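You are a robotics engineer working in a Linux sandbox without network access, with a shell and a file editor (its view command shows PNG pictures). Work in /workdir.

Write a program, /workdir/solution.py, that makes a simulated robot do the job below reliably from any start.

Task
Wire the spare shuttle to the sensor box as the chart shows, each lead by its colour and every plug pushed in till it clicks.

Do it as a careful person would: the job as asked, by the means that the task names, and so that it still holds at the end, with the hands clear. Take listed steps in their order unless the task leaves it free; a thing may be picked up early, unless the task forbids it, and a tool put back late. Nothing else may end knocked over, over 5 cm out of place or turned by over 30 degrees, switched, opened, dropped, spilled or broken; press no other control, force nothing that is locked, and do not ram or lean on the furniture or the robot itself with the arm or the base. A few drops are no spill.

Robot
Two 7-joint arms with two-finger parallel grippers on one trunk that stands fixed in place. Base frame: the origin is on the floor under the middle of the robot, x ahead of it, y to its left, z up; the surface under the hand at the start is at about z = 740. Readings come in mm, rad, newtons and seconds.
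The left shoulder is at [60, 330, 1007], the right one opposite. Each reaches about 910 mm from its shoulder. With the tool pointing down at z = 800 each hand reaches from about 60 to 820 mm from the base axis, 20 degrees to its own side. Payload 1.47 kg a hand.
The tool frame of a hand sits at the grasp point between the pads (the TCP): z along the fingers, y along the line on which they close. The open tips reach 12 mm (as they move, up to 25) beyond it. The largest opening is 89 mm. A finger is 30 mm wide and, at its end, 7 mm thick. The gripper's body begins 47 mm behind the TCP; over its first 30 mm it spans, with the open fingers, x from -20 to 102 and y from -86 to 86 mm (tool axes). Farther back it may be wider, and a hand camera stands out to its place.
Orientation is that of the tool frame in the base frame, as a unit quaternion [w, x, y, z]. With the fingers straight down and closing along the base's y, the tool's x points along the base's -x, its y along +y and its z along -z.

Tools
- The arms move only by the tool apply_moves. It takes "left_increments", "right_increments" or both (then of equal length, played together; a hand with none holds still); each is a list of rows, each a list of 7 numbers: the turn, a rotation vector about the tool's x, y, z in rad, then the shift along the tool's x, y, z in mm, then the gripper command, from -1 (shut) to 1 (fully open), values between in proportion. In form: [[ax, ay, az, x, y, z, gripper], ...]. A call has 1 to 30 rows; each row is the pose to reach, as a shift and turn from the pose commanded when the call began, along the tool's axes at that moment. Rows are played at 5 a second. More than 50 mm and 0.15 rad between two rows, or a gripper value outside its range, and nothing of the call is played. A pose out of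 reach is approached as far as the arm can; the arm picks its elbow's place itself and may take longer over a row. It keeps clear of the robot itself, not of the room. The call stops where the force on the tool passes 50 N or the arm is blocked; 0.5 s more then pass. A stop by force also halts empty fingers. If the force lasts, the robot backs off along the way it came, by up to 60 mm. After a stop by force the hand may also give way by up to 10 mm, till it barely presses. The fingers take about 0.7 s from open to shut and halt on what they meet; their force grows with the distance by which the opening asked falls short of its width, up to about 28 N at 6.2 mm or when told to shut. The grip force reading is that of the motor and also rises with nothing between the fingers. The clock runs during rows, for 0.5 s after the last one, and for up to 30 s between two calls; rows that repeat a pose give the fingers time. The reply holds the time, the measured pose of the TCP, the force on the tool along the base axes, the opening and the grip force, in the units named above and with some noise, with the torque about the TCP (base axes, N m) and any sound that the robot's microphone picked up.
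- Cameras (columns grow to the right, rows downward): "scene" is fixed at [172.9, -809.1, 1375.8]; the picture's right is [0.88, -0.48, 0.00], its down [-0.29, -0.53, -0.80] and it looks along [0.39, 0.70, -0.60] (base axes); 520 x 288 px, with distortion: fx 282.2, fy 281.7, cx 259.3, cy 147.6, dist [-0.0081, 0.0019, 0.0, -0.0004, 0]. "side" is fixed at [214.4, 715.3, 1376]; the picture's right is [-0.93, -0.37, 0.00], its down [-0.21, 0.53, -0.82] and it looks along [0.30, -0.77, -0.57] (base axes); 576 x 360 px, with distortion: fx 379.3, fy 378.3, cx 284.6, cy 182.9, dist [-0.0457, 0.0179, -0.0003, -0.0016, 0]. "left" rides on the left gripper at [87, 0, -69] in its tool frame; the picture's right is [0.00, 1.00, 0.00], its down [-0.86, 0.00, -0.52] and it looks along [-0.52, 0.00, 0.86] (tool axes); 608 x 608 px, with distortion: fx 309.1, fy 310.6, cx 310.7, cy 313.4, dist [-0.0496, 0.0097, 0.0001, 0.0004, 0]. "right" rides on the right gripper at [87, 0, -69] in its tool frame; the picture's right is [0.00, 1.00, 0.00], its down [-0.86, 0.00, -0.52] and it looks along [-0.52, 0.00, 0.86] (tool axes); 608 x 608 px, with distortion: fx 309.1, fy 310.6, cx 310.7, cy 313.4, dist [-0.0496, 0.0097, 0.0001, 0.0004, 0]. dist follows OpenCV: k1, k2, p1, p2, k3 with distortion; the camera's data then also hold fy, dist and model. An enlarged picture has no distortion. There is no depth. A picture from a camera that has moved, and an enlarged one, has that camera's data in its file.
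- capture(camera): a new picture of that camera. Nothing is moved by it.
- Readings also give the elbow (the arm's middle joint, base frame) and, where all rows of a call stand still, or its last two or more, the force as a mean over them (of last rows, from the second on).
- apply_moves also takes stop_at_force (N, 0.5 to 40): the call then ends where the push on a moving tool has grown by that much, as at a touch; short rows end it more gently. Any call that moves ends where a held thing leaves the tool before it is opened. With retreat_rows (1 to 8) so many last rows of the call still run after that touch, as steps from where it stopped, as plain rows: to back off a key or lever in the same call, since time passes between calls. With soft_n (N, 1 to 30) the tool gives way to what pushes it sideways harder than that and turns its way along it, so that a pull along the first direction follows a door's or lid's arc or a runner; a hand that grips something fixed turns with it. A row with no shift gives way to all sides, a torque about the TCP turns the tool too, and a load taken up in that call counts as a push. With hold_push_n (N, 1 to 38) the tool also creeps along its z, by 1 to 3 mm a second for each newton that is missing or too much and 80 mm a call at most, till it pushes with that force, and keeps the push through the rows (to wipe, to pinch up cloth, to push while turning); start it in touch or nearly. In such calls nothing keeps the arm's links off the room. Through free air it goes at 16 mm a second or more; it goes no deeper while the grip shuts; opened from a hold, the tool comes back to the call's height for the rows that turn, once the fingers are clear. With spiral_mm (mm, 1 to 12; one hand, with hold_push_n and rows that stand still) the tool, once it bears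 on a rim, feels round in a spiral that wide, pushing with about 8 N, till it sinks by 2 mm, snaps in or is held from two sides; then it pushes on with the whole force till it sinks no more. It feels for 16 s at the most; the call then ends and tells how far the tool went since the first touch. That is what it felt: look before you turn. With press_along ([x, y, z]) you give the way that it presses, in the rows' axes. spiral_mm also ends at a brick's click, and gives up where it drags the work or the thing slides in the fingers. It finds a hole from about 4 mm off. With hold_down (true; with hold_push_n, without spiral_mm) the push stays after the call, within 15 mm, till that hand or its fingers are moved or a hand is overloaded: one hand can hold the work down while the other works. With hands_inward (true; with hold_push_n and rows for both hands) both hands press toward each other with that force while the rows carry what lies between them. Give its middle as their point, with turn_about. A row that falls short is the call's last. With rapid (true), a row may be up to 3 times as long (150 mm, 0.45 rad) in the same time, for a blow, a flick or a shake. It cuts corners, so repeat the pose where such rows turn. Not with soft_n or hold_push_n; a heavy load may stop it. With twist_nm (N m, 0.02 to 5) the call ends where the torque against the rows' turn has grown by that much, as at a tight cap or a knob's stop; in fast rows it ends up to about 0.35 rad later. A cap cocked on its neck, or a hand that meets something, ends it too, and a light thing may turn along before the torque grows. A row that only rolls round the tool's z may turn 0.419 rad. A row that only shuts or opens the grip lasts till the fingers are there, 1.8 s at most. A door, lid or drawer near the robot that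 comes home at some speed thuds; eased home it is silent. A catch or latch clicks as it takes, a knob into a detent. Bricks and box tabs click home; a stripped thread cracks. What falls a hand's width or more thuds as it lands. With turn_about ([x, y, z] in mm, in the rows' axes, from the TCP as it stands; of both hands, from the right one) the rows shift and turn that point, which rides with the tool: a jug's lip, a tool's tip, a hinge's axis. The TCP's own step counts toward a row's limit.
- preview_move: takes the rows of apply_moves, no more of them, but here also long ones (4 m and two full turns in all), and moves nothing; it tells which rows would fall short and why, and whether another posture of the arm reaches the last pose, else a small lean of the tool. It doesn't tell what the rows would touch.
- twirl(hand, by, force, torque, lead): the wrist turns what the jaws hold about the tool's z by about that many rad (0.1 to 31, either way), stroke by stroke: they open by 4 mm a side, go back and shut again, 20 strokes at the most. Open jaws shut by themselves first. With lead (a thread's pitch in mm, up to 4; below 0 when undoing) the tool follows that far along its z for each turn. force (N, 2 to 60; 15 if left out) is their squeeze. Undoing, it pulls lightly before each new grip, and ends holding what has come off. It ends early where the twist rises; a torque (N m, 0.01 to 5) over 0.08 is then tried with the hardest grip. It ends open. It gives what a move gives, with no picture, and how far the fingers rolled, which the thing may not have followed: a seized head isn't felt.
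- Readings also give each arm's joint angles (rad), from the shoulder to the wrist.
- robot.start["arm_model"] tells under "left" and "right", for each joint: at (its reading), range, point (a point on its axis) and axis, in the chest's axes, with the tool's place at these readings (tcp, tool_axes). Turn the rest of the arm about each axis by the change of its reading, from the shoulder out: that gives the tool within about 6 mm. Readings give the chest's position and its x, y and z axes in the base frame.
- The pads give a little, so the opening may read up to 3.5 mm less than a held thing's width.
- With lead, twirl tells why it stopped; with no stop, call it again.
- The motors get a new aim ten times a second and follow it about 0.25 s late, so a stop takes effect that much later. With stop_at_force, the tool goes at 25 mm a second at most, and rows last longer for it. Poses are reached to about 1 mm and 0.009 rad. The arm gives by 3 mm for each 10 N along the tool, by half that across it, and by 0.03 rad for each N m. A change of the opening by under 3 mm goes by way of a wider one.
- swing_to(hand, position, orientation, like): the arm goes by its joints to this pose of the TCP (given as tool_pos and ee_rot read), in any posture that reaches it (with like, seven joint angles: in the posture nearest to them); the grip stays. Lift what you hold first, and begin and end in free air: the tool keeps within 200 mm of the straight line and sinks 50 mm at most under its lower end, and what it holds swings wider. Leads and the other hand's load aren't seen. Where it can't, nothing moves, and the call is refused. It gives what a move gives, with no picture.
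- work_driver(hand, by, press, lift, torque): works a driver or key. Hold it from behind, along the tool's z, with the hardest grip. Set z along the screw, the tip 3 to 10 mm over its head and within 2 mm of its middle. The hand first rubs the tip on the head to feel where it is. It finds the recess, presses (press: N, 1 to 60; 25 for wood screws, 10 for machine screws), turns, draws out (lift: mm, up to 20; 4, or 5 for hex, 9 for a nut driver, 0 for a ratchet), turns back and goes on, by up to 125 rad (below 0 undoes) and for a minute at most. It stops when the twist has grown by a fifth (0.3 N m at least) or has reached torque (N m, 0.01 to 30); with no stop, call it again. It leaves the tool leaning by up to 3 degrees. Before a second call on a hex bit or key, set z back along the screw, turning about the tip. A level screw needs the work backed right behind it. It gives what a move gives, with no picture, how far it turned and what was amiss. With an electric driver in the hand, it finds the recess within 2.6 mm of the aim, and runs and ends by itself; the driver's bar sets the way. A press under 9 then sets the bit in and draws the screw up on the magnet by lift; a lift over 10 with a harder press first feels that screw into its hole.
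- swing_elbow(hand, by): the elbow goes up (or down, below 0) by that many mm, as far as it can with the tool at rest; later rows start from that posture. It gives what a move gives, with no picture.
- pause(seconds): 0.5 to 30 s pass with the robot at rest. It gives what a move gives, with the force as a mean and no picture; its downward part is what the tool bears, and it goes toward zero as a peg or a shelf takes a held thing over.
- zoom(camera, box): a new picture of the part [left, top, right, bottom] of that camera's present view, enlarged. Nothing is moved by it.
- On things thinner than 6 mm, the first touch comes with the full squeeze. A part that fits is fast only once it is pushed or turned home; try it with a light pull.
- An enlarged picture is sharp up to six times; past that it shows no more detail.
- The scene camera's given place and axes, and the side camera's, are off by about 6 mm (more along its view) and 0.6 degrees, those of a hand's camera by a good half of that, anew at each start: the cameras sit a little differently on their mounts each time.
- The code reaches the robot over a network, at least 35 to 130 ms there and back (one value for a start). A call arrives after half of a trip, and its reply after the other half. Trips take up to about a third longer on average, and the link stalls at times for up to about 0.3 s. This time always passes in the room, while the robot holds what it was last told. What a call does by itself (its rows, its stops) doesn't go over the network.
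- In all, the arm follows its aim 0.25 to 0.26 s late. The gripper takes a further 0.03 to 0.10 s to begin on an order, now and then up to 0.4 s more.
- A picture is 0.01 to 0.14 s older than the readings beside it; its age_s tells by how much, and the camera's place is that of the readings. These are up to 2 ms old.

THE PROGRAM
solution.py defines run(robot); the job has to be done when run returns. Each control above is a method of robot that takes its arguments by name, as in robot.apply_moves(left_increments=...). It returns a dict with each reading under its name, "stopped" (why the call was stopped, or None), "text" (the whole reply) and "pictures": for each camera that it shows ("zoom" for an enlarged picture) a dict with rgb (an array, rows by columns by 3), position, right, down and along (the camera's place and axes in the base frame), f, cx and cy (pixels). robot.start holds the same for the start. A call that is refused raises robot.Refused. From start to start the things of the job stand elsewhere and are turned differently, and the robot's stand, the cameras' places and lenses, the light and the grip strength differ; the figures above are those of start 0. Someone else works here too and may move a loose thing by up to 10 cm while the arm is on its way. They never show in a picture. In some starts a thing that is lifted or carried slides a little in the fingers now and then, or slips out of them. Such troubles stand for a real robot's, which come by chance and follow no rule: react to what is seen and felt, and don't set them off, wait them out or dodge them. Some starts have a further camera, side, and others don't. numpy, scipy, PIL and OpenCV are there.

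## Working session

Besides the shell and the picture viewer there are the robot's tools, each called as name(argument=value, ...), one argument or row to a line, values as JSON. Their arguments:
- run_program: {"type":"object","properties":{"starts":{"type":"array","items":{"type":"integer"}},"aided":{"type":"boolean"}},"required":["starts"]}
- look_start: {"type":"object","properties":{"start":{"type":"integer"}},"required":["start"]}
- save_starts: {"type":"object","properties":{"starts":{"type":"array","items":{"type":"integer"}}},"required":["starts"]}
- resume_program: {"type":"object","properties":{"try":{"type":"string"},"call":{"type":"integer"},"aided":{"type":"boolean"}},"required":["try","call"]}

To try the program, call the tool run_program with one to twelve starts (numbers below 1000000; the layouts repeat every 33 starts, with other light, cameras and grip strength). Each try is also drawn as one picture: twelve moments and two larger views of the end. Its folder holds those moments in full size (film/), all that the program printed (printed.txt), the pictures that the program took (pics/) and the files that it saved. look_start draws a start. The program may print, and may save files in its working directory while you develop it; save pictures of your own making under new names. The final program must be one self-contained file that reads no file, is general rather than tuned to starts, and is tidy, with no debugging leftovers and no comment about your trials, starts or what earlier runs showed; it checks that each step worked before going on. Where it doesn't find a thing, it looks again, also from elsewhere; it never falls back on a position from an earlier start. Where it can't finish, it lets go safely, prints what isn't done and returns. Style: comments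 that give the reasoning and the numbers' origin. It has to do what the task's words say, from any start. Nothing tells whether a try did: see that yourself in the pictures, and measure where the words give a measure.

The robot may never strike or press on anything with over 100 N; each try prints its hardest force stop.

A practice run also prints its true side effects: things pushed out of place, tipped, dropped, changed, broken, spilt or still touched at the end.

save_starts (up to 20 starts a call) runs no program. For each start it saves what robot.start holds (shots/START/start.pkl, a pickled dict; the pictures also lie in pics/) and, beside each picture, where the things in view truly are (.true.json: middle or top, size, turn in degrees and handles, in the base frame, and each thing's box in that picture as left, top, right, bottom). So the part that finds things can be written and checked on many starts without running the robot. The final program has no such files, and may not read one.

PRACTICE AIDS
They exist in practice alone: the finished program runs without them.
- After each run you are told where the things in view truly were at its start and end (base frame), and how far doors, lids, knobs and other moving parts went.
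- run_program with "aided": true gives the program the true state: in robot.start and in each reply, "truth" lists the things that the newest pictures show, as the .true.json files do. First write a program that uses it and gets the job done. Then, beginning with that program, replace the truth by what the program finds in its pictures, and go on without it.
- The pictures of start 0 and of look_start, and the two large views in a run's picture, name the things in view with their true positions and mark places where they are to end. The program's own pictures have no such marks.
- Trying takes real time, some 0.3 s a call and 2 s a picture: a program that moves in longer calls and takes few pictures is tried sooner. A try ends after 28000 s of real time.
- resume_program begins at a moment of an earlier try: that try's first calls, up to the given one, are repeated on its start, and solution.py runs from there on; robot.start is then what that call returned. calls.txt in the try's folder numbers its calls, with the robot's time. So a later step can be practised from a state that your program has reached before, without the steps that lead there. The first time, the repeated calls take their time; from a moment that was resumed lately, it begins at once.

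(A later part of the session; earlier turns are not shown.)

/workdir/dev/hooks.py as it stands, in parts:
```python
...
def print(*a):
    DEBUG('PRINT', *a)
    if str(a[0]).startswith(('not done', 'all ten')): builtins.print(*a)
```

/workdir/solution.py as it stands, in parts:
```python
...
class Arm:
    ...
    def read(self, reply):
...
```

run_program(
  starts=[140,141,142,143,144,145,146,147,148,149,150,151],
)

```text
start 140: the program ran to its end; ended at 673 s after 407 calls; force stops 0; side effects: none; picture: runs/043_start140/film.png
truly, at the start (base frame, mm): yellow lead middle [325.0, -78.0, 743.0]; yellow plug middle [459.0, -6.0, 747.0], turned -86.0 degrees; yellow plug middle [467.0, -133.0, 747.0], turned -86.0 degrees; blue lead middle [323.0, 159.0, 744.0]; blue plug middle [467.0, 197.0, 747.0], turned -101.0 degrees; blue plug middle [451.0, 70.0, 747.0], turned -102.0 degrees; orange lead middle [332.0, -274.0, 743.0]; orange plug middle [453.0, -181.0, 747.0], turned -77.0 degrees; orange plug middle [481.0, -306.0, 747.0], turned -77.0 degrees; black lead middle [384.0, 92.0, 743.0]; black plug middle [521.0, 157.0, 747.0], turned -89.0 degrees; black plug middle [523.0, 29.0, 747.0], turned -89.0 degrees; green lead middle [369.0, -428.0, 743.0]; green plug middle [510.0, -370.0, 747.0], turned -92.0 degrees; green plug middle [505.0, -498.0, 747.0], turned -92.0 degrees
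truly, at the end (base frame, mm): yellow lead middle [447.0, -135.0, 757.0]; yellow plug middle [569.0, 0.0, 780.0], turned -90.0 degrees; yellow plug middle [570.0, -275.0, 780.0], turned -90.0 degrees; blue lead middle [444.0, 87.0, 758.0]; blue plug middle [569.0, 220.0, 780.0], turned -90.0 degrees; blue plug middle [569.0, -40.0, 780.0], turned -90.0 degrees; orange lead middle [446.0, -219.0, 758.0]; orange plug middle [570.0, -80.0, 780.0], turned -90.0 degrees; orange plug middle [570.0, -355.0, 780.0], turned -90.0 degrees; black lead middle [441.0, 0.0, 759.0]; black plug middle [569.0, 120.0, 779.0], turned -90.0 degrees; black plug middle [570.0, -120.0, 780.0], turned -90.0 degrees; green lead middle [446.0, -296.0, 758.0]; green plug middle [570.0, -160.0, 780.0], turned -90.0 degrees; green plug middle [570.0, -435.0, 780.0], turned -90.0 degrees
chart: yellow 1 - HOME SENSOR, blue 2 - VALVE OUT, orange 3 - PART SENSOR, black 4 - VALVE BACK, green 5 - END SENSOR
all ten plugs are in

start 141: the program ran to its end; ended at 630 s after 381 calls; force stops 0; side effects: none; picture: runs/043_start141/film.png
truly, at the start (base frame, mm): yellow lead middle [347.0, -30.0, 744.0]; yellow plug middle [491.0, 44.0, 747.0], turned -83.0 degrees; yellow plug middle [476.0, -85.0, 747.0], turned -82.0 degrees; blue lead middle [281.0, 215.0, 742.0]; blue plug middle [413.0, 290.0, 747.0], turned -85.0 degrees; blue plug middle [423.0, 164.0, 747.0], turned -85.0 degrees; orange lead middle [288.0, -173.0, 743.0]; orange plug middle [380.0, -54.0, 748.0], turned -61.0 degrees; orange plug middle [447.0, -175.0, 747.0], turned -71.0 degrees; black lead middle [402.0, 67.0, 743.0]; black plug middle [550.0, 101.0, 747.0], turned -101.0 degrees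; black plug middle [523.0, -24.0, 747.0], turned -100.0 degrees; green lead middle [353.0, -325.0, 743.0]; green plug middle [503.0, -357.0, 747.0], turned -128.0 degrees; green plug middle [424.0, -459.0, 747.0], turned -127.0 degrees
truly, at the end (base frame, mm): yellow lead middle [446.0, -88.0, 758.0]; yellow plug middle [569.0, 50.0, 780.0], turned -90.0 degrees; yellow plug middle [569.0, -225.0, 780.0], turned -90.0 degrees; blue lead middle [444.0, 140.0, 759.0]; blue plug middle [569.0, 270.0, 780.0], turned -90.0 degrees; blue plug middle [569.0, 10.0, 780.0], turned -90.0 degrees; orange lead middle [447.0, -162.0, 758.0]; orange plug middle [570.0, -30.0, 780.0], turned -90.0 degrees; orange plug middle [570.0, -305.0, 780.0], turned -90.0 degrees; black lead middle [441.0, 53.0, 757.0]; black plug middle [569.0, 170.0, 780.0], turned -90.0 degrees; black plug middle [569.0, -70.0, 780.0], turned -90.0 degrees; green lead middle [446.0, -246.0, 758.0]; green plug middle [570.0, -110.0, 780.0], turned -90.0 degrees; green plug middle [570.0, -385.0, 780.0], turned -90.0 degrees
chart: yellow 1 - HOME SENSOR, blue 2 - VALVE OUT, orange 3 - PART SENSOR, black 4 - VALVE BACK, green 5 - END SENSOR
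all ten plugs are in

start 142: the program ran to its end; ended at 674 s after 407 calls; force stops 0; side effects: none; picture: runs/043_start142/film.png
truly, at the start (base frame, mm): yellow lead middle [386.0, 49.0, 743.0]; yellow plug middle [518.0, 124.0, 747.0], turned -85.0 degrees; yellow plug middle [529.0, -4.0, 747.0], turned -85.0 degrees; blue lead middle [493.0, 509.0, 743.0]; blue plug middle [645.0, 505.0, 747.0], turned -116.0 degrees; blue plug middle [588.0, 390.0, 747.0], turned -116.0 degrees; orange lead middle [410.0, -118.0, 743.0]; orange plug middle [548.0, -54.0, 747.0], turned -90.0 degrees; orange plug middle [548.0, -182.0, 747.0], turned -90.0 degrees; black lead middle [370.0, 238.0, 743.0]; black plug middle [514.0, 287.0, 747.0], turned -96.0 degrees; black plug middle [500.0, 160.0, 747.0], turned -96.0 degrees; green lead middle [395.0, -289.0, 743.0]; green plug middle [530.0, -218.0, 747.0], turned -87.0 degrees; green plug middle [536.0, -346.0, 747.0], turned -87.0 degrees
truly, at the end (base frame, mm): yellow lead middle [496.0, 18.0, 758.0]; yellow plug middle [619.0, 150.0, 780.0], turned -90.0 degrees; yellow plug middle [619.0, -125.0, 780.0], turned -90.0 degrees; blue lead middle [494.0, 239.0, 758.0]; blue plug middle [619.0, 370.0, 779.0], turned -90.0 degrees; blue plug middle [619.0, 110.0, 780.0], turned -90.0 degrees; orange lead middle [501.0, -88.0, 759.0]; orange plug middle [619.0, 70.0, 780.0], turned -90.0 degrees; orange plug middle [620.0, -205.0, 780.0], turned -90.0 degrees; black lead middle [491.0, 148.0, 757.0]; black plug middle [619.0, 270.0, 780.0], turned -90.0 degrees; black plug middle [619.0, 30.0, 780.0], turned -90.0 degrees; green lead middle [500.0, -128.0, 761.0]; green plug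 middle [619.0, -10.0, 780.0], turned -90.0 degrees; green plug middle [620.0, -285.0, 780.0], turned -90.0 degrees
chart: yellow 1 - HOME SENSOR, blue 2 - VALVE OUT, orange 3 - PART SENSOR, black 4 - VALVE BACK, green 5 - END SENSOR
all ten plugs are in

start 143: the program ran to its end; ended at 687 s after 405 calls; force stops 0; side effects: none; picture: runs/043_start143/film.png
truly, at the start (base frame, mm): yellow lead middle [465.0, 54.0, 743.0]; yellow plug middle [593.0, 136.0, 747.0], turned -82.0 degrees; yellow plug middle [610.0, 9.0, 747.0], turned -82.0 degrees; blue lead middle [495.0, 504.0, 743.0]; blue plug middle [645.0, 524.0, 747.0], turned -107.0 degrees; blue plug middle [607.0, 402.0, 747.0], turned -107.0 degrees; orange lead middle [388.0, -12.0, 743.0]; orange plug middle [533.0, 31.0, 747.0], turned -98.0 degrees; orange plug middle [515.0, -94.0, 747.0], turned -99.0 degrees; black lead middle [452.0, 322.0, 743.0]; black plug middle [604.0, 326.0, 747.0], turned -113.0 degrees; black plug middle [554.0, 208.0, 747.0], turned -113.0 degrees; green lead middle [438.0, -234.0, 743.0]; green plug middle [554.0, -136.0, 747.0], turned -75.0 degrees; green plug middle [588.0, -259.0, 747.0], turned -75.0 degrees
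truly, at the end (base frame, mm): yellow lead middle [546.0, 13.0, 757.0]; yellow plug middle [669.0, 150.0, 780.0], turned -90.0 degrees; yellow plug middle [670.0, -125.0, 780.0], turned -90.0 degrees; blue lead middle [544.0, 239.0, 759.0]; blue plug middle [669.0, 370.0, 780.0], turned -90.0 degrees; blue plug middle [669.0, 110.0, 780.0], turned -90.0 degrees; orange lead middle [546.0, -67.0, 758.0]; orange plug middle [669.0, 70.0, 780.0], turned -90.0 degrees; orange plug middle [670.0, -205.0, 780.0], turned -90.0 degrees; black lead middle [541.0, 148.0, 758.0]; black plug middle [669.0, 270.0, 779.0], turned -90.0 degrees; black plug middle [669.0, 30.0, 780.0], turned -90.0 degrees; green lead middle [546.0, -147.0, 758.0]; green plug middle [669.0, -10.0, 780.0], turned -90.0 degrees; green plug middle [670.0, -285.0, 780.0], turned -90.0 degrees
chart: yellow 1 - HOME SENSOR, blue 2 - VALVE OUT, orange 3 - PART SENSOR, black 4 - VALVE BACK, green 5 - END SENSOR
all ten plugs are in

start 144: the program ran to its end; ended at 762 s after 439 calls; force stops 0; side effects: none; picture: runs/043_start144/film.png
truly, at the start (base frame, mm): yellow lead middle [479.0, -51.0, 743.0]; yellow plug middle [622.0, -2.0, 747.0], turned -95.0 degrees; yellow plug middle [609.0, -129.0, 747.0], turned -95.0 degrees; blue lead middle [520.0, 484.0, 743.0]; blue plug middle [670.0, 458.0, 747.0], turned -125.0 degrees; blue plug middle [598.0, 353.0, 747.0], turned -125.0 degrees; orange lead middle [369.0, -53.0, 742.0]; orange plug middle [498.0, 28.0, 747.0], turned -82.0 degrees; orange plug middle [513.0, -97.0, 748.0], turned -83.0 degrees; black lead middle [460.0, 165.0, 743.0]; black plug middle [578.0, 261.0, 747.0], turned -76.0 degrees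; black plug middle [610.0, 137.0, 747.0], turned -76.0 degrees; green lead middle [462.0, -305.0, 743.0]; green plug middle [598.0, -239.0, 747.0], turned -89.0 degrees; green plug middle [601.0, -367.0, 747.0], turned -89.0 degrees
truly, at the end (base frame, mm): yellow lead middle [547.0, -36.0, 757.0]; yellow plug middle [669.0, 100.0, 780.0], turned -90.0 degrees; yellow plug middle [670.0, -175.0, 780.0], turned -90.0 degrees; blue lead middle [544.0, 189.0, 759.0]; blue plug middle [669.0, 320.0, 780.0], turned -90.0 degrees; blue plug middle [669.0, 60.0, 780.0], turned -90.0 degrees; orange lead middle [546.0, -118.0, 757.0]; orange plug middle [669.0, 20.0, 780.0], turned -90.0 degrees; orange plug middle [670.0, -255.0, 780.0], turned -90.0 degrees; black lead middle [541.0, 99.0, 758.0]; black plug middle [669.0, 220.0, 780.0], turned -90.0 degrees; black plug middle [669.0, -20.0, 780.0], turned -90.0 degrees; green lead middle [546.0, -195.0, 759.0]; green plug middle [669.0, -60.0, 780.0], turned -90.0 degrees; green plug middle [670.0, -335.0, 780.0], turned -90.0 degrees
chart: yellow 1 - HOME SENSOR, blue 2 - VALVE OUT, orange 3 - PART SENSOR, black 4 - VALVE BACK, green 5 - END SENSOR
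all ten plugs are in

start 145: the program ran to its end; ended at 967 s after 565 calls; force stops 0; side effects: none; picture: runs/043_start145/film.png
truly, at the start (base frame, mm): yellow lead middle [345.0, 57.0, 743.0]; yellow plug middle [470.0, 142.0, 747.0], turned -86.0 degrees; yellow plug middle [492.0, 15.0, 747.0], turned -78.0 degrees; blue lead middle [270.0, 438.0, 742.0]; blue plug middle [418.0, 469.0, 747.0], turned -103.0 degrees; blue plug middle [390.0, 346.0, 747.0], turned -103.0 degrees; orange lead middle [355.0, -99.0, 746.0]; orange plug middle [423.0, 43.0, 748.0], turned -44.0 degrees; orange plug middle [495.0, -58.0, 748.0], turned -52.0 degrees; black lead middle [286.0, 178.0, 743.0]; black plug middle [429.0, 227.0, 747.0], turned -94.0 degrees; black plug middle [416.0, 100.0, 747.0], turned -93.0 degrees; green lead middle [383.0, -174.0, 743.0]; green plug middle [526.0, -124.0, 747.0], turned -95.0 degrees; green plug middle [515.0, -251.0, 747.0], turned -95.0 degrees
truly, at the end (base frame, mm): yellow lead middle [446.0, 14.0, 757.0]; yellow plug middle [569.0, 150.0, 780.0], turned -90.0 degrees; yellow plug middle [569.0, -125.0, 780.0], turned -90.0 degrees; blue lead middle [444.0, 238.0, 759.0]; blue plug middle [569.0, 370.0, 780.0], turned -90.0 degrees; blue plug middle [569.0, 110.0, 780.0], turned -90.0 degrees; orange lead middle [446.0, -70.0, 757.0]; orange plug middle [569.0, 70.0, 780.0], turned -89.0 degrees; orange plug middle [569.0, -204.0, 780.0], turned -93.0 degrees; black lead middle [441.0, 154.0, 758.0]; black plug middle [569.0, 270.0, 780.0], turned -90.0 degrees; black plug middle [569.0, 30.0, 779.0], turned -90.0 degrees; green lead middle [446.0, -146.0, 759.0]; green plug middle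 [569.0, -10.0, 780.0], turned -90.0 degrees; green plug middle [569.0, -285.0, 780.0], turned -90.0 degrees
chart: yellow 1 - HOME SENSOR, blue 2 - VALVE OUT, orange 3 - PART SENSOR, black 4 - VALVE BACK, green 5 - END SENSOR
the lead was held back or left the fingers on its way; looking again
all ten plugs are in

start 146: the program ran to its end; ended at 618 s after 383 calls; force stops 0; side effects: none; picture: runs/043_start146/film.png
truly, at the start (base frame, mm): yellow lead middle [442.0, -38.0, 744.0]; yellow plug middle [582.0, 22.0, 747.0], turned -92.0 degrees; yellow plug middle [578.0, -107.0, 747.0], turned -92.0 degrees; blue lead middle [447.0, 202.0, 744.0]; blue plug middle [584.0, 268.0, 747.0], turned -89.0 degrees; blue plug middle [586.0, 140.0, 747.0], turned -89.0 degrees; orange lead middle [403.0, -94.0, 743.0]; orange plug middle [552.0, -61.0, 747.0], turned -102.0 degrees; orange plug middle [525.0, -186.0, 747.0], turned -102.0 degrees; black lead middle [355.0, 90.0, 743.0]; black plug middle [472.0, 187.0, 747.0], turned -75.0 degrees; black plug middle [505.0, 64.0, 747.0], turned -75.0 degrees; green lead middle [454.0, -316.0, 743.0]; green plug middle [594.0, -258.0, 747.0], turned -92.0 degrees; green plug middle [589.0, -386.0, 747.0], turned -92.0 degrees
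truly, at the end (base frame, mm): yellow lead middle [496.0, -87.0, 756.0]; yellow plug middle [619.0, 50.0, 780.0], turned -90.0 degrees; yellow plug middle [619.0, -224.0, 779.0], turned -91.0 degrees; blue lead middle [500.0, 143.0, 761.0]; blue plug middle [619.0, 270.0, 780.0], turned -90.0 degrees; blue plug middle [619.0, 10.0, 780.0], turned -90.0 degrees; orange lead middle [496.0, -165.0, 758.0]; orange plug middle [619.0, -30.0, 780.0], turned -90.0 degrees; orange plug middle [620.0, -305.0, 780.0], turned -90.0 degrees; black lead middle [502.0, 30.0, 760.0]; black plug middle [619.0, 170.0, 780.0], turned -89.0 degrees; black plug middle [620.0, -70.0, 780.0], turned -90.0 degrees; green lead middle [496.0, -249.0, 759.0]; green plug middle [620.0, -110.0, 780.0], turned -90.0 degrees; green plug middle [620.0, -385.0, 780.0], turned -90.0 degrees
chart: yellow 1 - HOME SENSOR, blue 2 - VALVE OUT, orange 3 - PART SENSOR, black 4 - VALVE BACK, green 5 - END SENSOR
all ten plugs are in

start 147: the program ran to its end; ended at 760 s after 437 calls; force stops 0; side effects: none; picture: runs/043_start147/film.png
truly, at the start (base frame, mm): yellow lead middle [343.0, 92.0, 744.0]; yellow plug middle [461.0, 188.0, 747.0], turned -76.0 degrees; yellow plug middle [492.0, 62.0, 747.0], turned -76.0 degrees; blue lead middle [269.0, 509.0, 741.0]; blue plug middle [420.0, 505.0, 747.0], turned -116.0 degrees; blue plug middle [365.0, 390.0, 747.0], turned -116.0 degrees; orange lead middle [270.0, 1.0, 742.0]; orange plug middle [358.0, 125.0, 747.0], turned -61.0 degrees; orange plug middle [421.0, 14.0, 747.0], turned -61.0 degrees; black lead middle [310.0, 199.0, 744.0]; black plug middle [434.0, 258.0, 747.0], turned -80.0 degrees;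 black plug middle [457.0, 133.0, 747.0], turned -80.0 degrees; green lead middle [262.0, -198.0, 741.0]; green plug middle [408.0, -158.0, 747.0], turned -99.0 degrees; green plug middle [388.0, -283.0, 747.0], turned -99.0 degrees
truly, at the end (base frame, mm): yellow lead middle [447.0, 61.0, 756.0]; yellow plug middle [569.0, 200.0, 780.0], turned -90.0 degrees; yellow plug middle [570.0, -75.0, 780.0], turned -90.0 degrees; blue lead middle [443.0, 289.0, 760.0]; blue plug middle [569.0, 420.0, 780.0], turned -90.0 degrees; blue plug middle [569.0, 160.0, 780.0], turned -90.0 degrees; orange lead middle [446.0, -19.0, 761.0]; orange plug middle [569.0, 120.0, 780.0], turned -90.0 degrees; orange plug middle [569.0, -155.0, 780.0], turned -90.0 degrees; black lead middle [446.0, 222.0, 759.0]; black plug middle [569.0, 320.0, 780.0], turned -90.0 degrees; black plug middle [569.0, 80.0, 780.0], turned -90.0 degrees; green lead middle [446.0, -98.0, 759.0]; green plug middle [569.0, 40.0, 780.0], turned -90.0 degrees; green plug middle [569.0, -235.0, 780.0], turned -90.0 degrees
chart: yellow 1 - HOME SENSOR, blue 2 - VALVE OUT, orange 3 - PART SENSOR, black 4 - VALVE BACK, green 5 - END SENSOR
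all ten plugs are in

start 148: the program ran to its end; ended at 816 s after 464 calls; force stops 0; side effects: none; picture: runs/043_start148/film.png
truly, at the start (base frame, mm): yellow lead middle [495.0, -9.0, 743.0]; yellow plug middle [641.0, 45.0, 747.0], turned -98.0 degrees; yellow plug middle [623.0, -82.0, 747.0], turned -98.0 degrees; blue lead middle [499.0, 390.0, 743.0]; blue plug middle [646.0, 431.0, 747.0], turned -99.0 degrees; blue plug middle [625.0, 305.0, 747.0], turned -99.0 degrees; orange lead middle [439.0, -293.0, 744.0]; orange plug middle [521.0, -165.0, 747.0], turned -56.0 degrees; orange plug middle [591.0, -273.0, 747.0], turned -59.0 degrees; black lead middle [387.0, 166.0, 742.0]; black plug middle [538.0, 186.0, 747.0], turned -107.0 degrees; black plug middle [501.0, 64.0, 747.0], turned -107.0 degrees; green lead middle [489.0, -389.0, 744.0]; green plug middle [632.0, -341.0, 747.0], turned -92.0 degrees; green plug middle [621.0, -468.0, 747.0], turned -96.0 degrees
truly, at the end (base frame, mm): yellow lead middle [548.0, -91.0, 755.0]; yellow plug middle [669.0, 50.0, 780.0], turned -90.0 degrees; yellow plug middle [670.0, -225.0, 780.0], turned -90.0 degrees; blue lead middle [544.0, 144.0, 761.0]; blue plug middle [669.0, 270.0, 780.0], turned -90.0 degrees; blue plug middle [669.0, 10.0, 780.0], turned -90.0 degrees; orange lead middle [554.0, -155.0, 759.0]; orange plug middle [669.0, -30.0, 780.0], turned -90.0 degrees; orange plug middle [669.0, -304.0, 780.0], turned -91.0 degrees; black lead middle [596.0, 32.0, 768.0]; black plug middle [669.0, 170.0, 780.0], turned -89.0 degrees; black plug middle [669.0, -70.0, 780.0], turned -90.0 degrees; green lead middle [548.0, -243.0, 759.0]; green plug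 middle [670.0, -110.0, 780.0], turned -90.0 degrees; green plug middle [670.0, -385.0, 780.0], turned -90.0 degrees
chart: yellow 1 - HOME SENSOR, blue 2 - VALVE OUT, orange 3 - PART SENSOR, black 4 - VALVE BACK, green 5 - END SENSOR
the lead was held back or left the fingers on its way; looking again
all ten plugs are in

start 149: the program ran to its end; ended at 759 s after 433 calls; force stops 0; side effects: none; picture: runs/043_start149/film.png
truly, at the start (base frame, mm): yellow lead middle [490.0, 177.0, 743.0]; yellow plug middle [602.0, 279.0, 747.0], turned -72.0 degrees; yellow plug middle [641.0, 158.0, 747.0], turned -72.0 degrees; blue lead middle [452.0, 448.0, 743.0]; blue plug middle [560.0, 555.0, 747.0], turned -70.0 degrees; blue plug middle [603.0, 435.0, 747.0], turned -70.0 degrees; orange lead middle [414.0, 47.0, 743.0]; orange plug middle [571.0, 99.0, 747.0], turned -111.0 degrees; orange plug middle [525.0, -20.0, 747.0], turned -111.0 degrees; black lead middle [344.0, 151.0, 738.0]; black plug middle [451.0, 260.0, 747.0], turned -70.0 degrees; black plug middle [495.0, 140.0, 748.0], turned -69.0 degrees; green lead middle [396.0, -258.0, 743.0]; green plug middle [508.0, -156.0, 747.0], turned -72.0 degrees; green plug middle [547.0, -277.0, 747.0], turned -72.0 degrees
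truly, at the end (base frame, mm): yellow lead middle [546.0, 63.0, 758.0]; yellow plug middle [669.0, 200.0, 780.0], turned -90.0 degrees; yellow plug middle [670.0, -75.0, 780.0], turned -90.0 degrees; blue lead middle [544.0, 289.0, 759.0]; blue plug middle [669.0, 420.0, 780.0], turned -90.0 degrees; blue plug middle [669.0, 160.0, 780.0], turned -90.0 degrees; orange lead middle [551.0, -38.0, 759.0]; orange plug middle [669.0, 120.0, 780.0], turned -90.0 degrees; orange plug middle [670.0, -155.0, 780.0], turned -90.0 degrees; black lead middle [541.0, 193.0, 759.0]; black plug middle [669.0, 320.0, 780.0], turned -89.0 degrees; black plug middle [669.0, 80.0, 780.0], turned -90.0 degrees; green lead middle [546.0, -99.0, 757.0]; green plug middle [669.0, 40.0, 780.0], turned -89.0 degrees; green plug middle [670.0, -235.0, 780.0], turned -90.0 degrees
chart: yellow 1 - HOME SENSOR, blue 2 - VALVE OUT, orange 3 - PART SENSOR, black 4 - VALVE BACK, green 5 - END SENSOR
the lead was held back or left the fingers on its way; looking again
all ten plugs are in

start 150: the program ran to its end; ended at 765 s after 464 calls; force stops 0; side effects: none; picture: runs/043_start150/film.png
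truly, at the start (base frame, mm): yellow lead middle [481.0, -9.0, 743.0]; yellow plug middle [552.0, 125.0, 747.0], turned -53.0 degrees; yellow plug middle [630.0, 24.0, 747.0], turned -53.0 degrees; blue lead middle [367.0, 439.0, 741.0]; blue plug middle [516.0, 463.0, 747.0], turned -105.0 degrees; blue plug middle [483.0, 339.0, 747.0], turned -104.0 degrees; orange lead middle [363.0, 65.0, 741.0]; orange plug middle [514.0, 68.0, 748.0], turned -115.0 degrees; orange plug middle [464.0, -50.0, 748.0], turned -113.0 degrees; black lead middle [446.0, 312.0, 744.0]; black plug middle [599.0, 292.0, 747.0], turned -123.0 degrees; black plug middle [527.0, 186.0, 747.0], turned -125.0 degrees; green lead middle [492.0, -174.0, 743.0]; green plug middle [634.0, -120.0, 747.0], turned -94.0 degrees; green plug middle [626.0, -247.0, 747.0], turned -94.0 degrees
truly, at the end (base frame, mm): yellow lead middle [546.0, 11.0, 758.0]; yellow plug middle [669.0, 150.0, 780.0], turned -90.0 degrees; yellow plug middle [669.0, -125.0, 780.0], turned -90.0 degrees; blue lead middle [544.0, 240.0, 759.0]; blue plug middle [669.0, 370.0, 780.0], turned -90.0 degrees; blue plug middle [669.0, 110.0, 780.0], turned -90.0 degrees; orange lead middle [545.0, -66.0, 760.0]; orange plug middle [669.0, 69.0, 781.0], turned -87.0 degrees; orange plug middle [669.0, -205.0, 780.0], turned -91.0 degrees; black lead middle [541.0, 148.0, 761.0]; black plug middle [669.0, 270.0, 780.0], turned -90.0 degrees; black plug middle [669.0, 30.0, 780.0], turned -90.0 degrees; green lead middle [548.0, -141.0, 757.0]; green plug middle [669.0, -10.0, 780.0], turned -91.0 degrees; green plug middle [669.0, -285.0, 780.0], turned -90.0 degrees
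chart: yellow 1 - HOME SENSOR, blue 2 - VALVE OUT, orange 3 - PART SENSOR, black 4 - VALVE BACK, green 5 - END SENSOR
the fingers met something 8 mm above the table; looking again
all ten plugs are in

start 151: the program ran to its end; ended at 737 s after 431 calls; force stops 0; side effects: none; picture: runs/043_start151/film.png
truly, at the start (base frame, mm): yellow lead middle [425.0, 35.0, 744.0]; yellow plug middle [570.0, 81.0, 747.0], turned -97.0 degrees; yellow plug middle [554.0, -47.0, 747.0], turned -97.0 degrees; blue lead middle [378.0, 165.0, 743.0]; blue plug middle [452.0, 297.0, 747.0], turned -57.0 degrees; blue plug middle [528.0, 194.0, 747.0], turned -58.0 degrees; orange lead middle [443.0, -116.0, 743.0]; orange plug middle [594.0, -99.0, 747.0], turned -108.0 degrees; orange plug middle [554.0, -220.0, 747.0], turned -108.0 degrees; black lead middle [439.0, 184.0, 744.0]; black plug middle [576.0, 251.0, 747.0], turned -89.0 degrees; black plug middle [578.0, 124.0, 747.0], turned -86.0 degrees; green lead middle [338.0, -291.0, 742.0]; green plug middle [483.0, -244.0, 747.0], turned -96.0 degrees; green plug middle [469.0, -370.0, 747.0], turned -96.0 degrees
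truly, at the end (base frame, mm): yellow lead middle [497.0, -39.0, 757.0]; yellow plug middle [619.0, 100.0, 780.0], turned -90.0 degrees; yellow plug middle [620.0, -175.0, 780.0], turned -90.0 degrees; blue lead middle [503.0, 163.0, 758.0]; blue plug middle [619.0, 320.0, 780.0], turned -90.0 degrees; blue plug middle [619.0, 60.0, 780.0], turned -90.0 degrees; orange lead middle [499.0, -130.0, 757.0]; orange plug middle [619.0, 20.0, 780.0], turned -90.0 degrees; orange plug middle [620.0, -255.0, 780.0], turned -90.0 degrees; black lead middle [495.0, 118.0, 759.0]; black plug middle [619.0, 220.0, 780.0], turned -90.0 degrees; black plug middle [619.0, -20.0, 780.0], turned -90.0 degrees; green lead middle [503.0, -173.0, 761.0]; green plug middle [619.0, -60.0, 780.0], turned -90.0 degrees; green plug middle [620.0, -335.0, 780.0], turned -90.0 degrees
chart: yellow 1 - HOME SENSOR, blue 2 - VALVE OUT, orange 3 - PART SENSOR, black 4 - VALVE BACK, green 5 - END SENSOR
all ten plugs are in
```

```bash
cd /workdir; sha256sum solution.py dev/sol_042.py; cat runs/042_start*/printed.txt runs/043_start*/printed.txt | grep -v chart: | sort | uniq -c
```

```text
4bdaf28ec425edc3d150d9a39b615bf17619d49266e93de7d73e5f80567942d7  solution.py
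4bdaf28ec425edc3d150d9a39b615bf17619d49266e93de7d73e5f80567942d7  dev/sol_042.py
     24 all ten plugs are in
      1 the fingers met something 8 mm above the table; looking again
      3 the lead was held back or left the fingers on its way; looking again
```

run_program(
  starts=[152,153,154,155,156,157,158,159,160],
)

```text
start 152: the program ran to its end; ended at 702 s after 411 calls; force stops 0; side effects: none; picture: runs/044_start152/film.png
truly, at the start (base frame, mm): yellow lead middle [381.0, 105.0, 744.0]; yellow plug middle [520.0, 187.0, 747.0], turned -78.0 degrees; yellow plug middle [516.0, 56.0, 747.0], turned -83.0 degrees; blue lead middle [281.0, 333.0, 742.0]; blue plug middle [431.0, 358.0, 747.0], turned -105.0 degrees; blue plug middle [395.0, 229.0, 748.0], turned -107.0 degrees; orange lead middle [336.0, -172.0, 743.0]; orange plug middle [451.0, -74.0, 747.0], turned -74.0 degrees; orange plug middle [487.0, -197.0, 747.0], turned -74.0 degrees; black lead middle [387.0, 245.0, 743.0]; black plug middle [542.0, 253.0, 747.0], turned -110.0 degrees; black plug middle [486.0, 129.0, 747.0], turned -111.0 degrees; green lead middle [331.0, -313.0, 743.0]; green plug middle [474.0, -257.0, 747.0], turned -94.0 degrees; green plug middle [464.0, -384.0, 747.0], turned -95.0 degrees
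truly, at the end (base frame, mm): yellow lead middle [446.0, -39.0, 759.0]; yellow plug middle [569.0, 100.0, 780.0], turned -89.0 degrees; yellow plug middle [569.0, -175.0, 780.0], turned -90.0 degrees; blue lead middle [444.0, 185.0, 759.0]; blue plug middle [569.0, 320.0, 780.0], turned -90.0 degrees; blue plug middle [569.0, 60.0, 781.0], turned -90.0 degrees; orange lead middle [447.0, -116.0, 757.0]; orange plug middle [569.0, 20.0, 780.0], turned -90.0 degrees; orange plug middle [569.0, -255.0, 780.0], turned -90.0 degrees; black lead middle [442.0, 99.0, 758.0]; black plug middle [569.0, 220.0, 780.0], turned -90.0 degrees; black plug middle [569.0, -20.0, 780.0], turned -90.0 degrees; green lead middle [446.0, -197.0, 758.0]; green plug middle [569.0, -60.0, 780.0], turned -90.0 degrees; green plug middle [569.0, -335.0, 780.0], turned -90.0 degrees
chart: yellow 1 - HOME SENSOR, blue 2 - VALVE OUT, orange 3 - PART SENSOR, black 4 - VALVE BACK, green 5 - END SENSOR
the lead was held back or left the fingers on its way; looking again
all ten plugs are in

start 153: the program ran to its end; ended at 810 s after 486 calls; force stops 0; side effects: none; picture: runs/044_start153/film.png
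truly, at the start (base frame, mm): yellow lead middle [362.0, 9.0, 743.0]; yellow plug middle [510.0, 46.0, 747.0], turned -101.0 degrees; yellow plug middle [485.0, -80.0, 747.0], turned -101.0 degrees; blue lead middle [278.0, 375.0, 742.0]; blue plug middle [430.0, 379.0, 747.0], turned -113.0 degrees; blue plug middle [380.0, 262.0, 747.0], turned -113.0 degrees; orange lead middle [287.0, -30.0, 744.0]; orange plug middle [387.0, 89.0, 747.0], turned -63.0 degrees; orange plug middle [436.0, -30.0, 748.0], turned -63.0 degrees; black lead middle [399.0, 209.0, 745.0]; black plug middle [510.0, 308.0, 747.0], turned -72.0 degrees; black plug middle [549.0, 186.0, 747.0], turned -72.0 degrees; green lead middle [396.0, -321.0, 743.0]; green plug middle [535.0, -260.0, 747.0], turned -91.0 degrees; green plug middle [532.0, -388.0, 747.0], turned -91.0 degrees; wiring chart middle [783.0, 192.0, 899.0], turned -83.0 degrees
truly, at the end (base frame, mm): yellow lead middle [447.0, 13.0, 759.0]; yellow plug middle [569.0, 150.0, 780.0], turned -90.0 degrees; yellow plug middle [570.0, -125.0, 780.0], turned -90.0 degrees; blue lead middle [444.0, 242.0, 758.0]; blue plug middle [569.0, 370.0, 780.0], turned -90.0 degrees; blue plug middle [569.0, 110.0, 780.0], turned -90.0 degrees; orange lead middle [446.0, -65.0, 757.0]; orange plug middle [569.0, 70.0, 780.0], turned -90.0 degrees; orange plug middle [570.0, -205.0, 780.0], turned -90.0 degrees; black lead middle [443.0, 150.0, 759.0]; black plug middle [569.0, 270.0, 780.0], turned -90.0 degrees; black plug middle [569.0, 30.0, 780.0], turned -90.0 degrees; green lead middle [446.0, -145.0, 758.0]; green plug middle [569.0, -10.0, 780.0], turned -90.0 degrees; green plug middle [569.0, -285.0, 779.0], turned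 -90.0 degrees
chart: yellow 1 - HOME SENSOR, blue 2 - VALVE OUT, orange 3 - PART SENSOR, black 4 - VALVE BACK, green 5 - END SENSOR
the fingers met something 10 mm above the table; looking again
all ten plugs are in

start 154: the program ran to its end; ended at 645 s after 363 calls; force stops 0; side effects: none; picture: runs/044_start154/film.png
truly, at the start (base frame, mm): yellow lead middle [460.0, 114.0, 744.0]; yellow plug middle [597.0, 170.0, 747.0], turned -95.0 degrees; yellow plug middle [598.0, 42.0, 748.0], turned -90.0 degrees; blue lead middle [423.0, 434.0, 743.0]; blue plug middle [575.0, 448.0, 747.0], turned -109.0 degrees; blue plug middle [532.0, 328.0, 747.0], turned -109.0 degrees; orange lead middle [478.0, -9.0, 744.0]; orange plug middle [629.0, -7.0, 747.0], turned -115.0 degrees; orange plug middle [577.0, -125.0, 747.0], turned -114.0 degrees; black lead middle [405.0, 213.0, 744.0]; black plug middle [556.0, 260.0, 747.0], turned -96.0 degrees; black plug middle [527.0, 130.0, 747.0], turned -96.0 degrees; green lead middle [469.0, -242.0, 743.0]; green plug middle [620.0, -261.0, 747.0], turned -122.0 degrees; green plug middle [553.0, -370.0, 747.0], turned -122.0 degrees
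truly, at the end (base frame, mm): yellow lead middle [548.0, -49.0, 756.0]; yellow plug middle [669.0, 100.0, 780.0], turned -90.0 degrees; yellow plug middle [670.0, -175.0, 780.0], turned -90.0 degrees; blue lead middle [544.0, 188.0, 758.0]; blue plug middle [669.0, 320.0, 780.0], turned -90.0 degrees; blue plug middle [669.0, 60.0, 780.0], turned -90.0 degrees; orange lead middle [549.0, -101.0, 759.0]; orange plug middle [669.0, 20.0, 780.0], turned -90.0 degrees; orange plug middle [670.0, -255.0, 780.0], turned -90.0 degrees; black lead middle [541.0, 100.0, 758.0]; black plug middle [669.0, 220.0, 780.0], turned -90.0 degrees; black plug middle [669.0, -20.0, 780.0], turned -90.0 degrees; green lead middle [546.0, -197.0, 759.0]; green plug middle [669.0, -60.0, 780.0], turned -90.0 degrees; green plug middle [670.0, -335.0, 780.0], turned -90.0 degrees
chart: yellow 1 - HOME SENSOR, blue 2 - VALVE OUT, orange 3 - PART SENSOR, black 4 - VALVE BACK, green 5 - END SENSOR
all ten plugs are in

start 155: the program ran to its end; ended at 659 s after 385 calls; force stops 0; side effects: none; picture: runs/044_start155/film.png
truly, at the start (base frame, mm): yellow lead middle [455.0, -65.0, 743.0]; yellow plug middle [592.0, 1.0, 747.0], turned -89.0 degrees; yellow plug middle [594.0, -127.0, 747.0], turned -89.0 degrees; blue lead middle [318.0, 378.0, 741.0]; blue plug middle [461.0, 428.0, 747.0], turned -95.0 degrees; blue plug middle [450.0, 303.0, 747.0], turned -95.0 degrees; orange lead middle [445.0, -134.0, 745.0]; orange plug middle [570.0, -52.0, 747.0], turned -83.0 degrees; orange plug middle [586.0, -179.0, 747.0], turned -83.0 degrees; black lead middle [362.0, 178.0, 743.0]; black plug middle [510.0, 147.0, 747.0], turned -127.0 degrees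; black plug middle [434.0, 44.0, 747.0], turned -127.0 degrees; green lead middle [397.0, -286.0, 743.0]; green plug middle [513.0, -187.0, 747.0], turned -74.0 degrees; green plug middle [547.0, -310.0, 747.0], turned -74.0 degrees
truly, at the end (base frame, mm): yellow lead middle [500.0, -57.0, 759.0]; yellow plug middle [619.0, 100.0, 780.0], turned -90.0 degrees; yellow plug middle [620.0, -175.0, 780.0], turned -90.0 degrees; blue lead middle [494.0, 188.0, 758.0]; blue plug middle [619.0, 320.0, 780.0], turned -90.0 degrees; blue plug middle [619.0, 60.0, 780.0], turned -90.0 degrees; orange lead middle [500.0, -106.0, 761.0]; orange plug middle [619.0, 20.0, 780.0], turned -90.0 degrees; orange plug middle [620.0, -255.0, 780.0], turned -90.0 degrees; black lead middle [491.0, 107.0, 759.0]; black plug middle [619.0, 220.0, 780.0], turned -90.0 degrees; black plug middle [619.0, -20.0, 780.0], turned -90.0 degrees; green lead middle [496.0, -194.0, 758.0]; green plug middle [619.0, -60.0, 780.0], turned -90.0 degrees; green plug middle [620.0, -335.0, 780.0], turned -90.0 degrees
chart: yellow 1 - HOME SENSOR, blue 2 - VALVE OUT, orange 3 - PART SENSOR, black 4 - VALVE BACK, green 5 - END SENSOR
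all ten plugs are in

start 156: the program ran to its end; ended at 722 s after 437 calls; force stops 0; side effects: none; picture: runs/044_start156/film.png
truly, at the start (base frame, mm): yellow lead middle [407.0, 40.0, 743.0]; yellow plug middle [522.0, 136.0, 747.0], turned -76.0 degrees; yellow plug middle [559.0, 10.0, 747.0], turned -76.0 degrees; blue lead middle [379.0, 273.0, 743.0]; blue plug middle [531.0, 266.0, 747.0], turned -118.0 degrees; blue plug middle [472.0, 154.0, 747.0], turned -116.0 degrees; orange lead middle [386.0, -141.0, 743.0]; orange plug middle [538.0, -149.0, 747.0], turned -118.0 degrees; orange plug middle [477.0, -262.0, 747.0], turned -118.0 degrees; black lead middle [360.0, 193.0, 744.0]; black plug middle [513.0, 205.0, 747.0], turned -110.0 degrees; black plug middle [464.0, 82.0, 748.0], turned -111.0 degrees; green lead middle [392.0, -461.0, 743.0]; green plug middle [483.0, -340.0, 747.0], turned -62.0 degrees; green plug middle [544.0, -452.0, 747.0], turned -62.0 degrees
truly, at the end (base frame, mm): yellow lead middle [496.0, -89.0, 757.0]; yellow plug middle [619.0, 50.0, 780.0], turned -90.0 degrees; yellow plug middle [620.0, -225.0, 780.0], turned -90.0 degrees; blue lead middle [494.0, 138.0, 758.0]; blue plug middle [619.0, 270.0, 780.0], turned -90.0 degrees; blue plug middle [619.0, 10.0, 780.0], turned -90.0 degrees; orange lead middle [497.0, -159.0, 758.0]; orange plug middle [619.0, -30.0, 780.0], turned -90.0 degrees; orange plug middle [620.0, -305.0, 780.0], turned -90.0 degrees; black lead middle [491.0, 51.0, 757.0]; black plug middle [619.0, 170.0, 780.0], turned -90.0 degrees; black plug middle [619.0, -70.0, 780.0], turned -90.0 degrees; green lead middle [496.0, -248.0, 759.0]; green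 plug middle [619.0, -110.0, 780.0], turned -90.0 degrees; green plug middle [620.0, -385.0, 780.0], turned -90.0 degrees
chart: yellow 1 - HOME SENSOR, blue 2 - VALVE OUT, orange 3 - PART SENSOR, black 4 - VALVE BACK, green 5 - END SENSOR
all ten plugs are in

start 157: the program ran to its end; ended at 748 s after 440 calls; force stops 0; side effects: none; picture: runs/044_start157/film.png
truly, at the start (base frame, mm): yellow lead middle [439.0, 41.0, 743.0]; yellow plug middle [579.0, 97.0, 747.0], turned -93.0 degrees; yellow plug middle [573.0, -33.0, 747.0], turned -89.0 degrees; blue lead middle [352.0, 303.0, 739.0]; blue plug middle [501.0, 331.0, 747.0], turned -104.0 degrees; blue plug middle [470.0, 208.0, 747.0], turned -104.0 degrees; orange lead middle [444.0, -104.0, 744.0]; orange plug middle [529.0, 21.0, 748.0], turned -63.0 degrees; orange plug middle [610.0, -118.0, 747.0], turned -74.0 degrees; black lead middle [375.0, 38.0, 742.0]; black plug middle [464.0, 142.0, 747.0], turned -69.0 degrees; black plug middle [533.0, 55.0, 747.0], turned -65.0 degrees; green lead middle [394.0, -263.0, 743.0]; green plug middle [546.0, -262.0, 747.0], turned -114.0 degrees; green plug middle [493.0, -378.0, 747.0], turned -114.0 degrees
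truly, at the end (base frame, mm): yellow lead middle [547.0, -36.0, 757.0]; yellow plug middle [669.0, 100.0, 780.0], turned -90.0 degrees; yellow plug middle [669.0, -175.0, 780.0], turned -90.0 degrees; blue lead middle [544.0, 189.0, 758.0]; blue plug middle [669.0, 320.0, 780.0], turned -90.0 degrees; blue plug middle [669.0, 60.0, 780.0], turned -90.0 degrees; orange lead middle [546.0, -120.0, 757.0]; orange plug middle [669.0, 20.0, 780.0], turned -90.0 degrees; orange plug middle [669.0, -255.0, 780.0], turned -90.0 degrees; black lead middle [541.0, 97.0, 760.0]; black plug middle [669.0, 220.0, 780.0], turned -90.0 degrees; black plug middle [669.0, -20.0, 780.0], turned -90.0 degrees; green lead middle [546.0, -195.0, 758.0]; green plug middle [669.0, -60.0, 780.0], turned -90.0 degrees; green plug middle [669.0, -335.0, 780.0], turned -90.0 degrees
chart: yellow 1 - HOME SENSOR, blue 2 - VALVE OUT, orange 3 - PART SENSOR, black 4 - VALVE BACK, green 5 - END SENSOR
all ten plugs are in

start 158: the program ran to its end; ended at 743 s after 436 calls; force stops 0; side effects: none; picture: runs/044_start158/film.png
truly, at the start (base frame, mm): yellow lead middle [411.0, 178.0, 743.0]; yellow plug middle [553.0, 223.0, 747.0], turned -105.0 degrees; yellow plug middle [540.0, 93.0, 747.0], turned -96.0 degrees; blue lead middle [288.0, 350.0, 743.0]; blue plug middle [399.0, 425.0, 747.0], turned -91.0 degrees; blue plug middle [448.0, 300.0, 747.0], turned -88.0 degrees; orange lead middle [397.0, -11.0, 743.0]; orange plug middle [549.0, -7.0, 747.0], turned -113.0 degrees; orange plug middle [498.0, -124.0, 747.0], turned -113.0 degrees; black lead middle [360.0, 335.0, 743.0]; black plug middle [513.0, 328.0, 747.0], turned -113.0 degrees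; black plug middle [451.0, 210.0, 748.0], turned -123.0 degrees; green lead middle [418.0, -374.0, 743.0]; green plug middle [517.0, -258.0, 747.0], turned -65.0 degrees; green plug middle [570.0, -374.0, 747.0], turned -65.0 degrees
truly, at the end (base frame, mm): yellow lead middle [446.0, 14.0, 758.0]; yellow plug middle [569.0, 150.0, 780.0], turned -90.0 degrees; yellow plug middle [570.0, -125.0, 780.0], turned -90.0 degrees; blue lead middle [445.0, 238.0, 764.0]; blue plug middle [569.0, 370.0, 780.0], turned -89.0 degrees; blue plug middle [569.0, 110.0, 780.0], turned -90.0 degrees; orange lead middle [447.0, -65.0, 756.0]; orange plug middle [569.0, 70.0, 780.0], turned -90.0 degrees; orange plug middle [569.0, -205.0, 780.0], turned -90.0 degrees; black lead middle [452.0, 140.0, 762.0]; black plug middle [569.0, 270.0, 780.0], turned -90.0 degrees; black plug middle [569.0, 30.0, 780.0], turned -90.0 degrees; green lead middle [446.0, -148.0, 759.0]; green plug middle [569.0, -10.0, 780.0], turned -90.0 degrees; green plug middle [570.0, -285.0, 780.0], turned -90.0 degrees
chart: yellow 1 - HOME SENSOR, blue 2 - VALVE OUT, orange 3 - PART SENSOR, black 4 - VALVE BACK, green 5 - END SENSOR
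all ten plugs are in

start 159: the program ran to its end; ended at 816 s after 482 calls; force stops 0; side effects: none; picture: runs/044_start159/film.png
truly, at the start (base frame, mm): yellow lead middle [462.0, -125.0, 743.0]; yellow plug middle [613.0, -108.0, 747.0], turned -108.0 degrees; yellow plug middle [572.0, -229.0, 747.0], turned -108.0 degrees; blue lead middle [479.0, 94.0, 743.0]; blue plug middle [556.0, 223.0, 747.0], turned -58.0 degrees; blue plug middle [635.0, 111.0, 747.0], turned -60.0 degrees; orange lead middle [510.0, -179.0, 744.0]; orange plug middle [655.0, -184.0, 747.0], turned -112.0 degrees; orange plug middle [608.0, -303.0, 747.0], turned -112.0 degrees; black lead middle [489.0, 106.0, 746.0]; black plug middle [633.0, 164.0, 747.0], turned -88.0 degrees; black plug middle [621.0, 33.0, 747.0], turned -93.0 degrees; green lead middle [353.0, -355.0, 739.0]; green plug middle [460.0, -247.0, 747.0], turned -70.0 degrees; green plug middle [504.0, -366.0, 747.0], turned -70.0 degrees
truly, at the end (base frame, mm): yellow lead middle [547.0, -136.0, 756.0]; yellow plug middle [669.0, 0.0, 780.0], turned -90.0 degrees; yellow plug middle [670.0, -275.0, 780.0], turned -90.0 degrees; blue lead middle [546.0, 76.0, 758.0]; blue plug middle [669.0, 220.0, 780.0], turned -90.0 degrees; blue plug middle [669.0, -40.0, 780.0], turned -90.0 degrees; orange lead middle [547.0, -209.0, 758.0]; orange plug middle [670.0, -80.0, 780.0], turned -90.0 degrees; orange plug middle [670.0, -355.0, 780.0], turned -90.0 degrees; black lead middle [545.0, 21.0, 761.0]; black plug middle [669.0, 120.0, 780.0], turned -90.0 degrees; black plug middle [669.0, -120.0, 780.0], turned -90.0 degrees; green lead middle [546.0, -298.0, 759.0]; green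 plug middle [670.0, -160.0, 780.0], turned -90.0 degrees; green plug middle [670.0, -435.0, 780.0], turned -90.0 degrees
chart: yellow 1 - HOME SENSOR, blue 2 - VALVE OUT, orange 3 - PART SENSOR, black 4 - VALVE BACK, green 5 - END SENSOR
all ten plugs are in

start 160: the program ran to its end; ended at 656 s after 380 calls; force stops 0; side effects: none; picture: runs/044_start160/film.png
truly, at the start (base frame, mm): yellow lead middle [403.0, 77.0, 744.0]; yellow plug middle [546.0, 128.0, 747.0], turned -93.0 degrees; yellow plug middle [535.0, 1.0, 747.0], turned -97.0 degrees; blue lead middle [446.0, 434.0, 743.0]; blue plug middle [572.0, 520.0, 747.0], turned -81.0 degrees; blue plug middle [593.0, 393.0, 747.0], turned -81.0 degrees; orange lead middle [424.0, 39.0, 743.0]; orange plug middle [580.0, 74.0, 747.0], turned -100.0 degrees; orange plug middle [538.0, -50.0, 747.0], turned -99.0 degrees; black lead middle [369.0, 309.0, 743.0]; black plug middle [521.0, 317.0, 747.0], turned -112.0 degrees; black plug middle [473.0, 198.0, 747.0], turned -112.0 degrees; green lead middle [351.0, -317.0, 743.0]; green plug middle [463.0, -214.0, 747.0], turned -72.0 degrees; green plug middle [502.0, -335.0, 747.0], turned -72.0 degrees
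truly, at the end (base frame, mm): yellow lead middle [496.0, 13.0, 757.0]; yellow plug middle [619.0, 150.0, 780.0], turned -90.0 degrees; yellow plug middle [620.0, -125.0, 780.0], turned -90.0 degrees; blue lead middle [494.0, 239.0, 759.0]; blue plug middle [619.0, 370.0, 780.0], turned -90.0 degrees; blue plug middle [619.0, 110.0, 780.0], turned -90.0 degrees; orange lead middle [496.0, -69.0, 757.0]; orange plug middle [619.0, 70.0, 780.0], turned -90.0 degrees; orange plug middle [620.0, -205.0, 780.0], turned -90.0 degrees; black lead middle [491.0, 149.0, 758.0]; black plug middle [619.0, 270.0, 780.0], turned -90.0 degrees; black plug middle [619.0, 30.0, 780.0], turned -90.0 degrees; green lead middle [496.0, -145.0, 758.0]; green plug middle [619.0, -10.0, 780.0], turned -90.0 degrees; green plug middle [620.0, -285.0, 780.0], turned -90.0 degrees
chart: yellow 1 - HOME SENSOR, blue 2 - VALVE OUT, orange 3 - PART SENSOR, black 4 - VALVE BACK, green 5 - END SENSOR
all ten plugs are in
```

```bash
cd /workdir && sha256sum solution.py dev/sol_042.py && wc -l solution.py && python3 -c "import ast;ast.parse(open('solution.py').read());print('parses')" && grep -nE "open\(|truth|pickle|\.json|imwrite|\.save\(" solution.py
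```

```text
4bdaf28ec425edc3d150d9a39b615bf17619d49266e93de7d73e5f80567942d7  solution.py
4bdaf28ec425edc3d150d9a39b615bf17619d49266e93de7d73e5f80567942d7  dev/sol_042.py
1468 solution.py
parses
```

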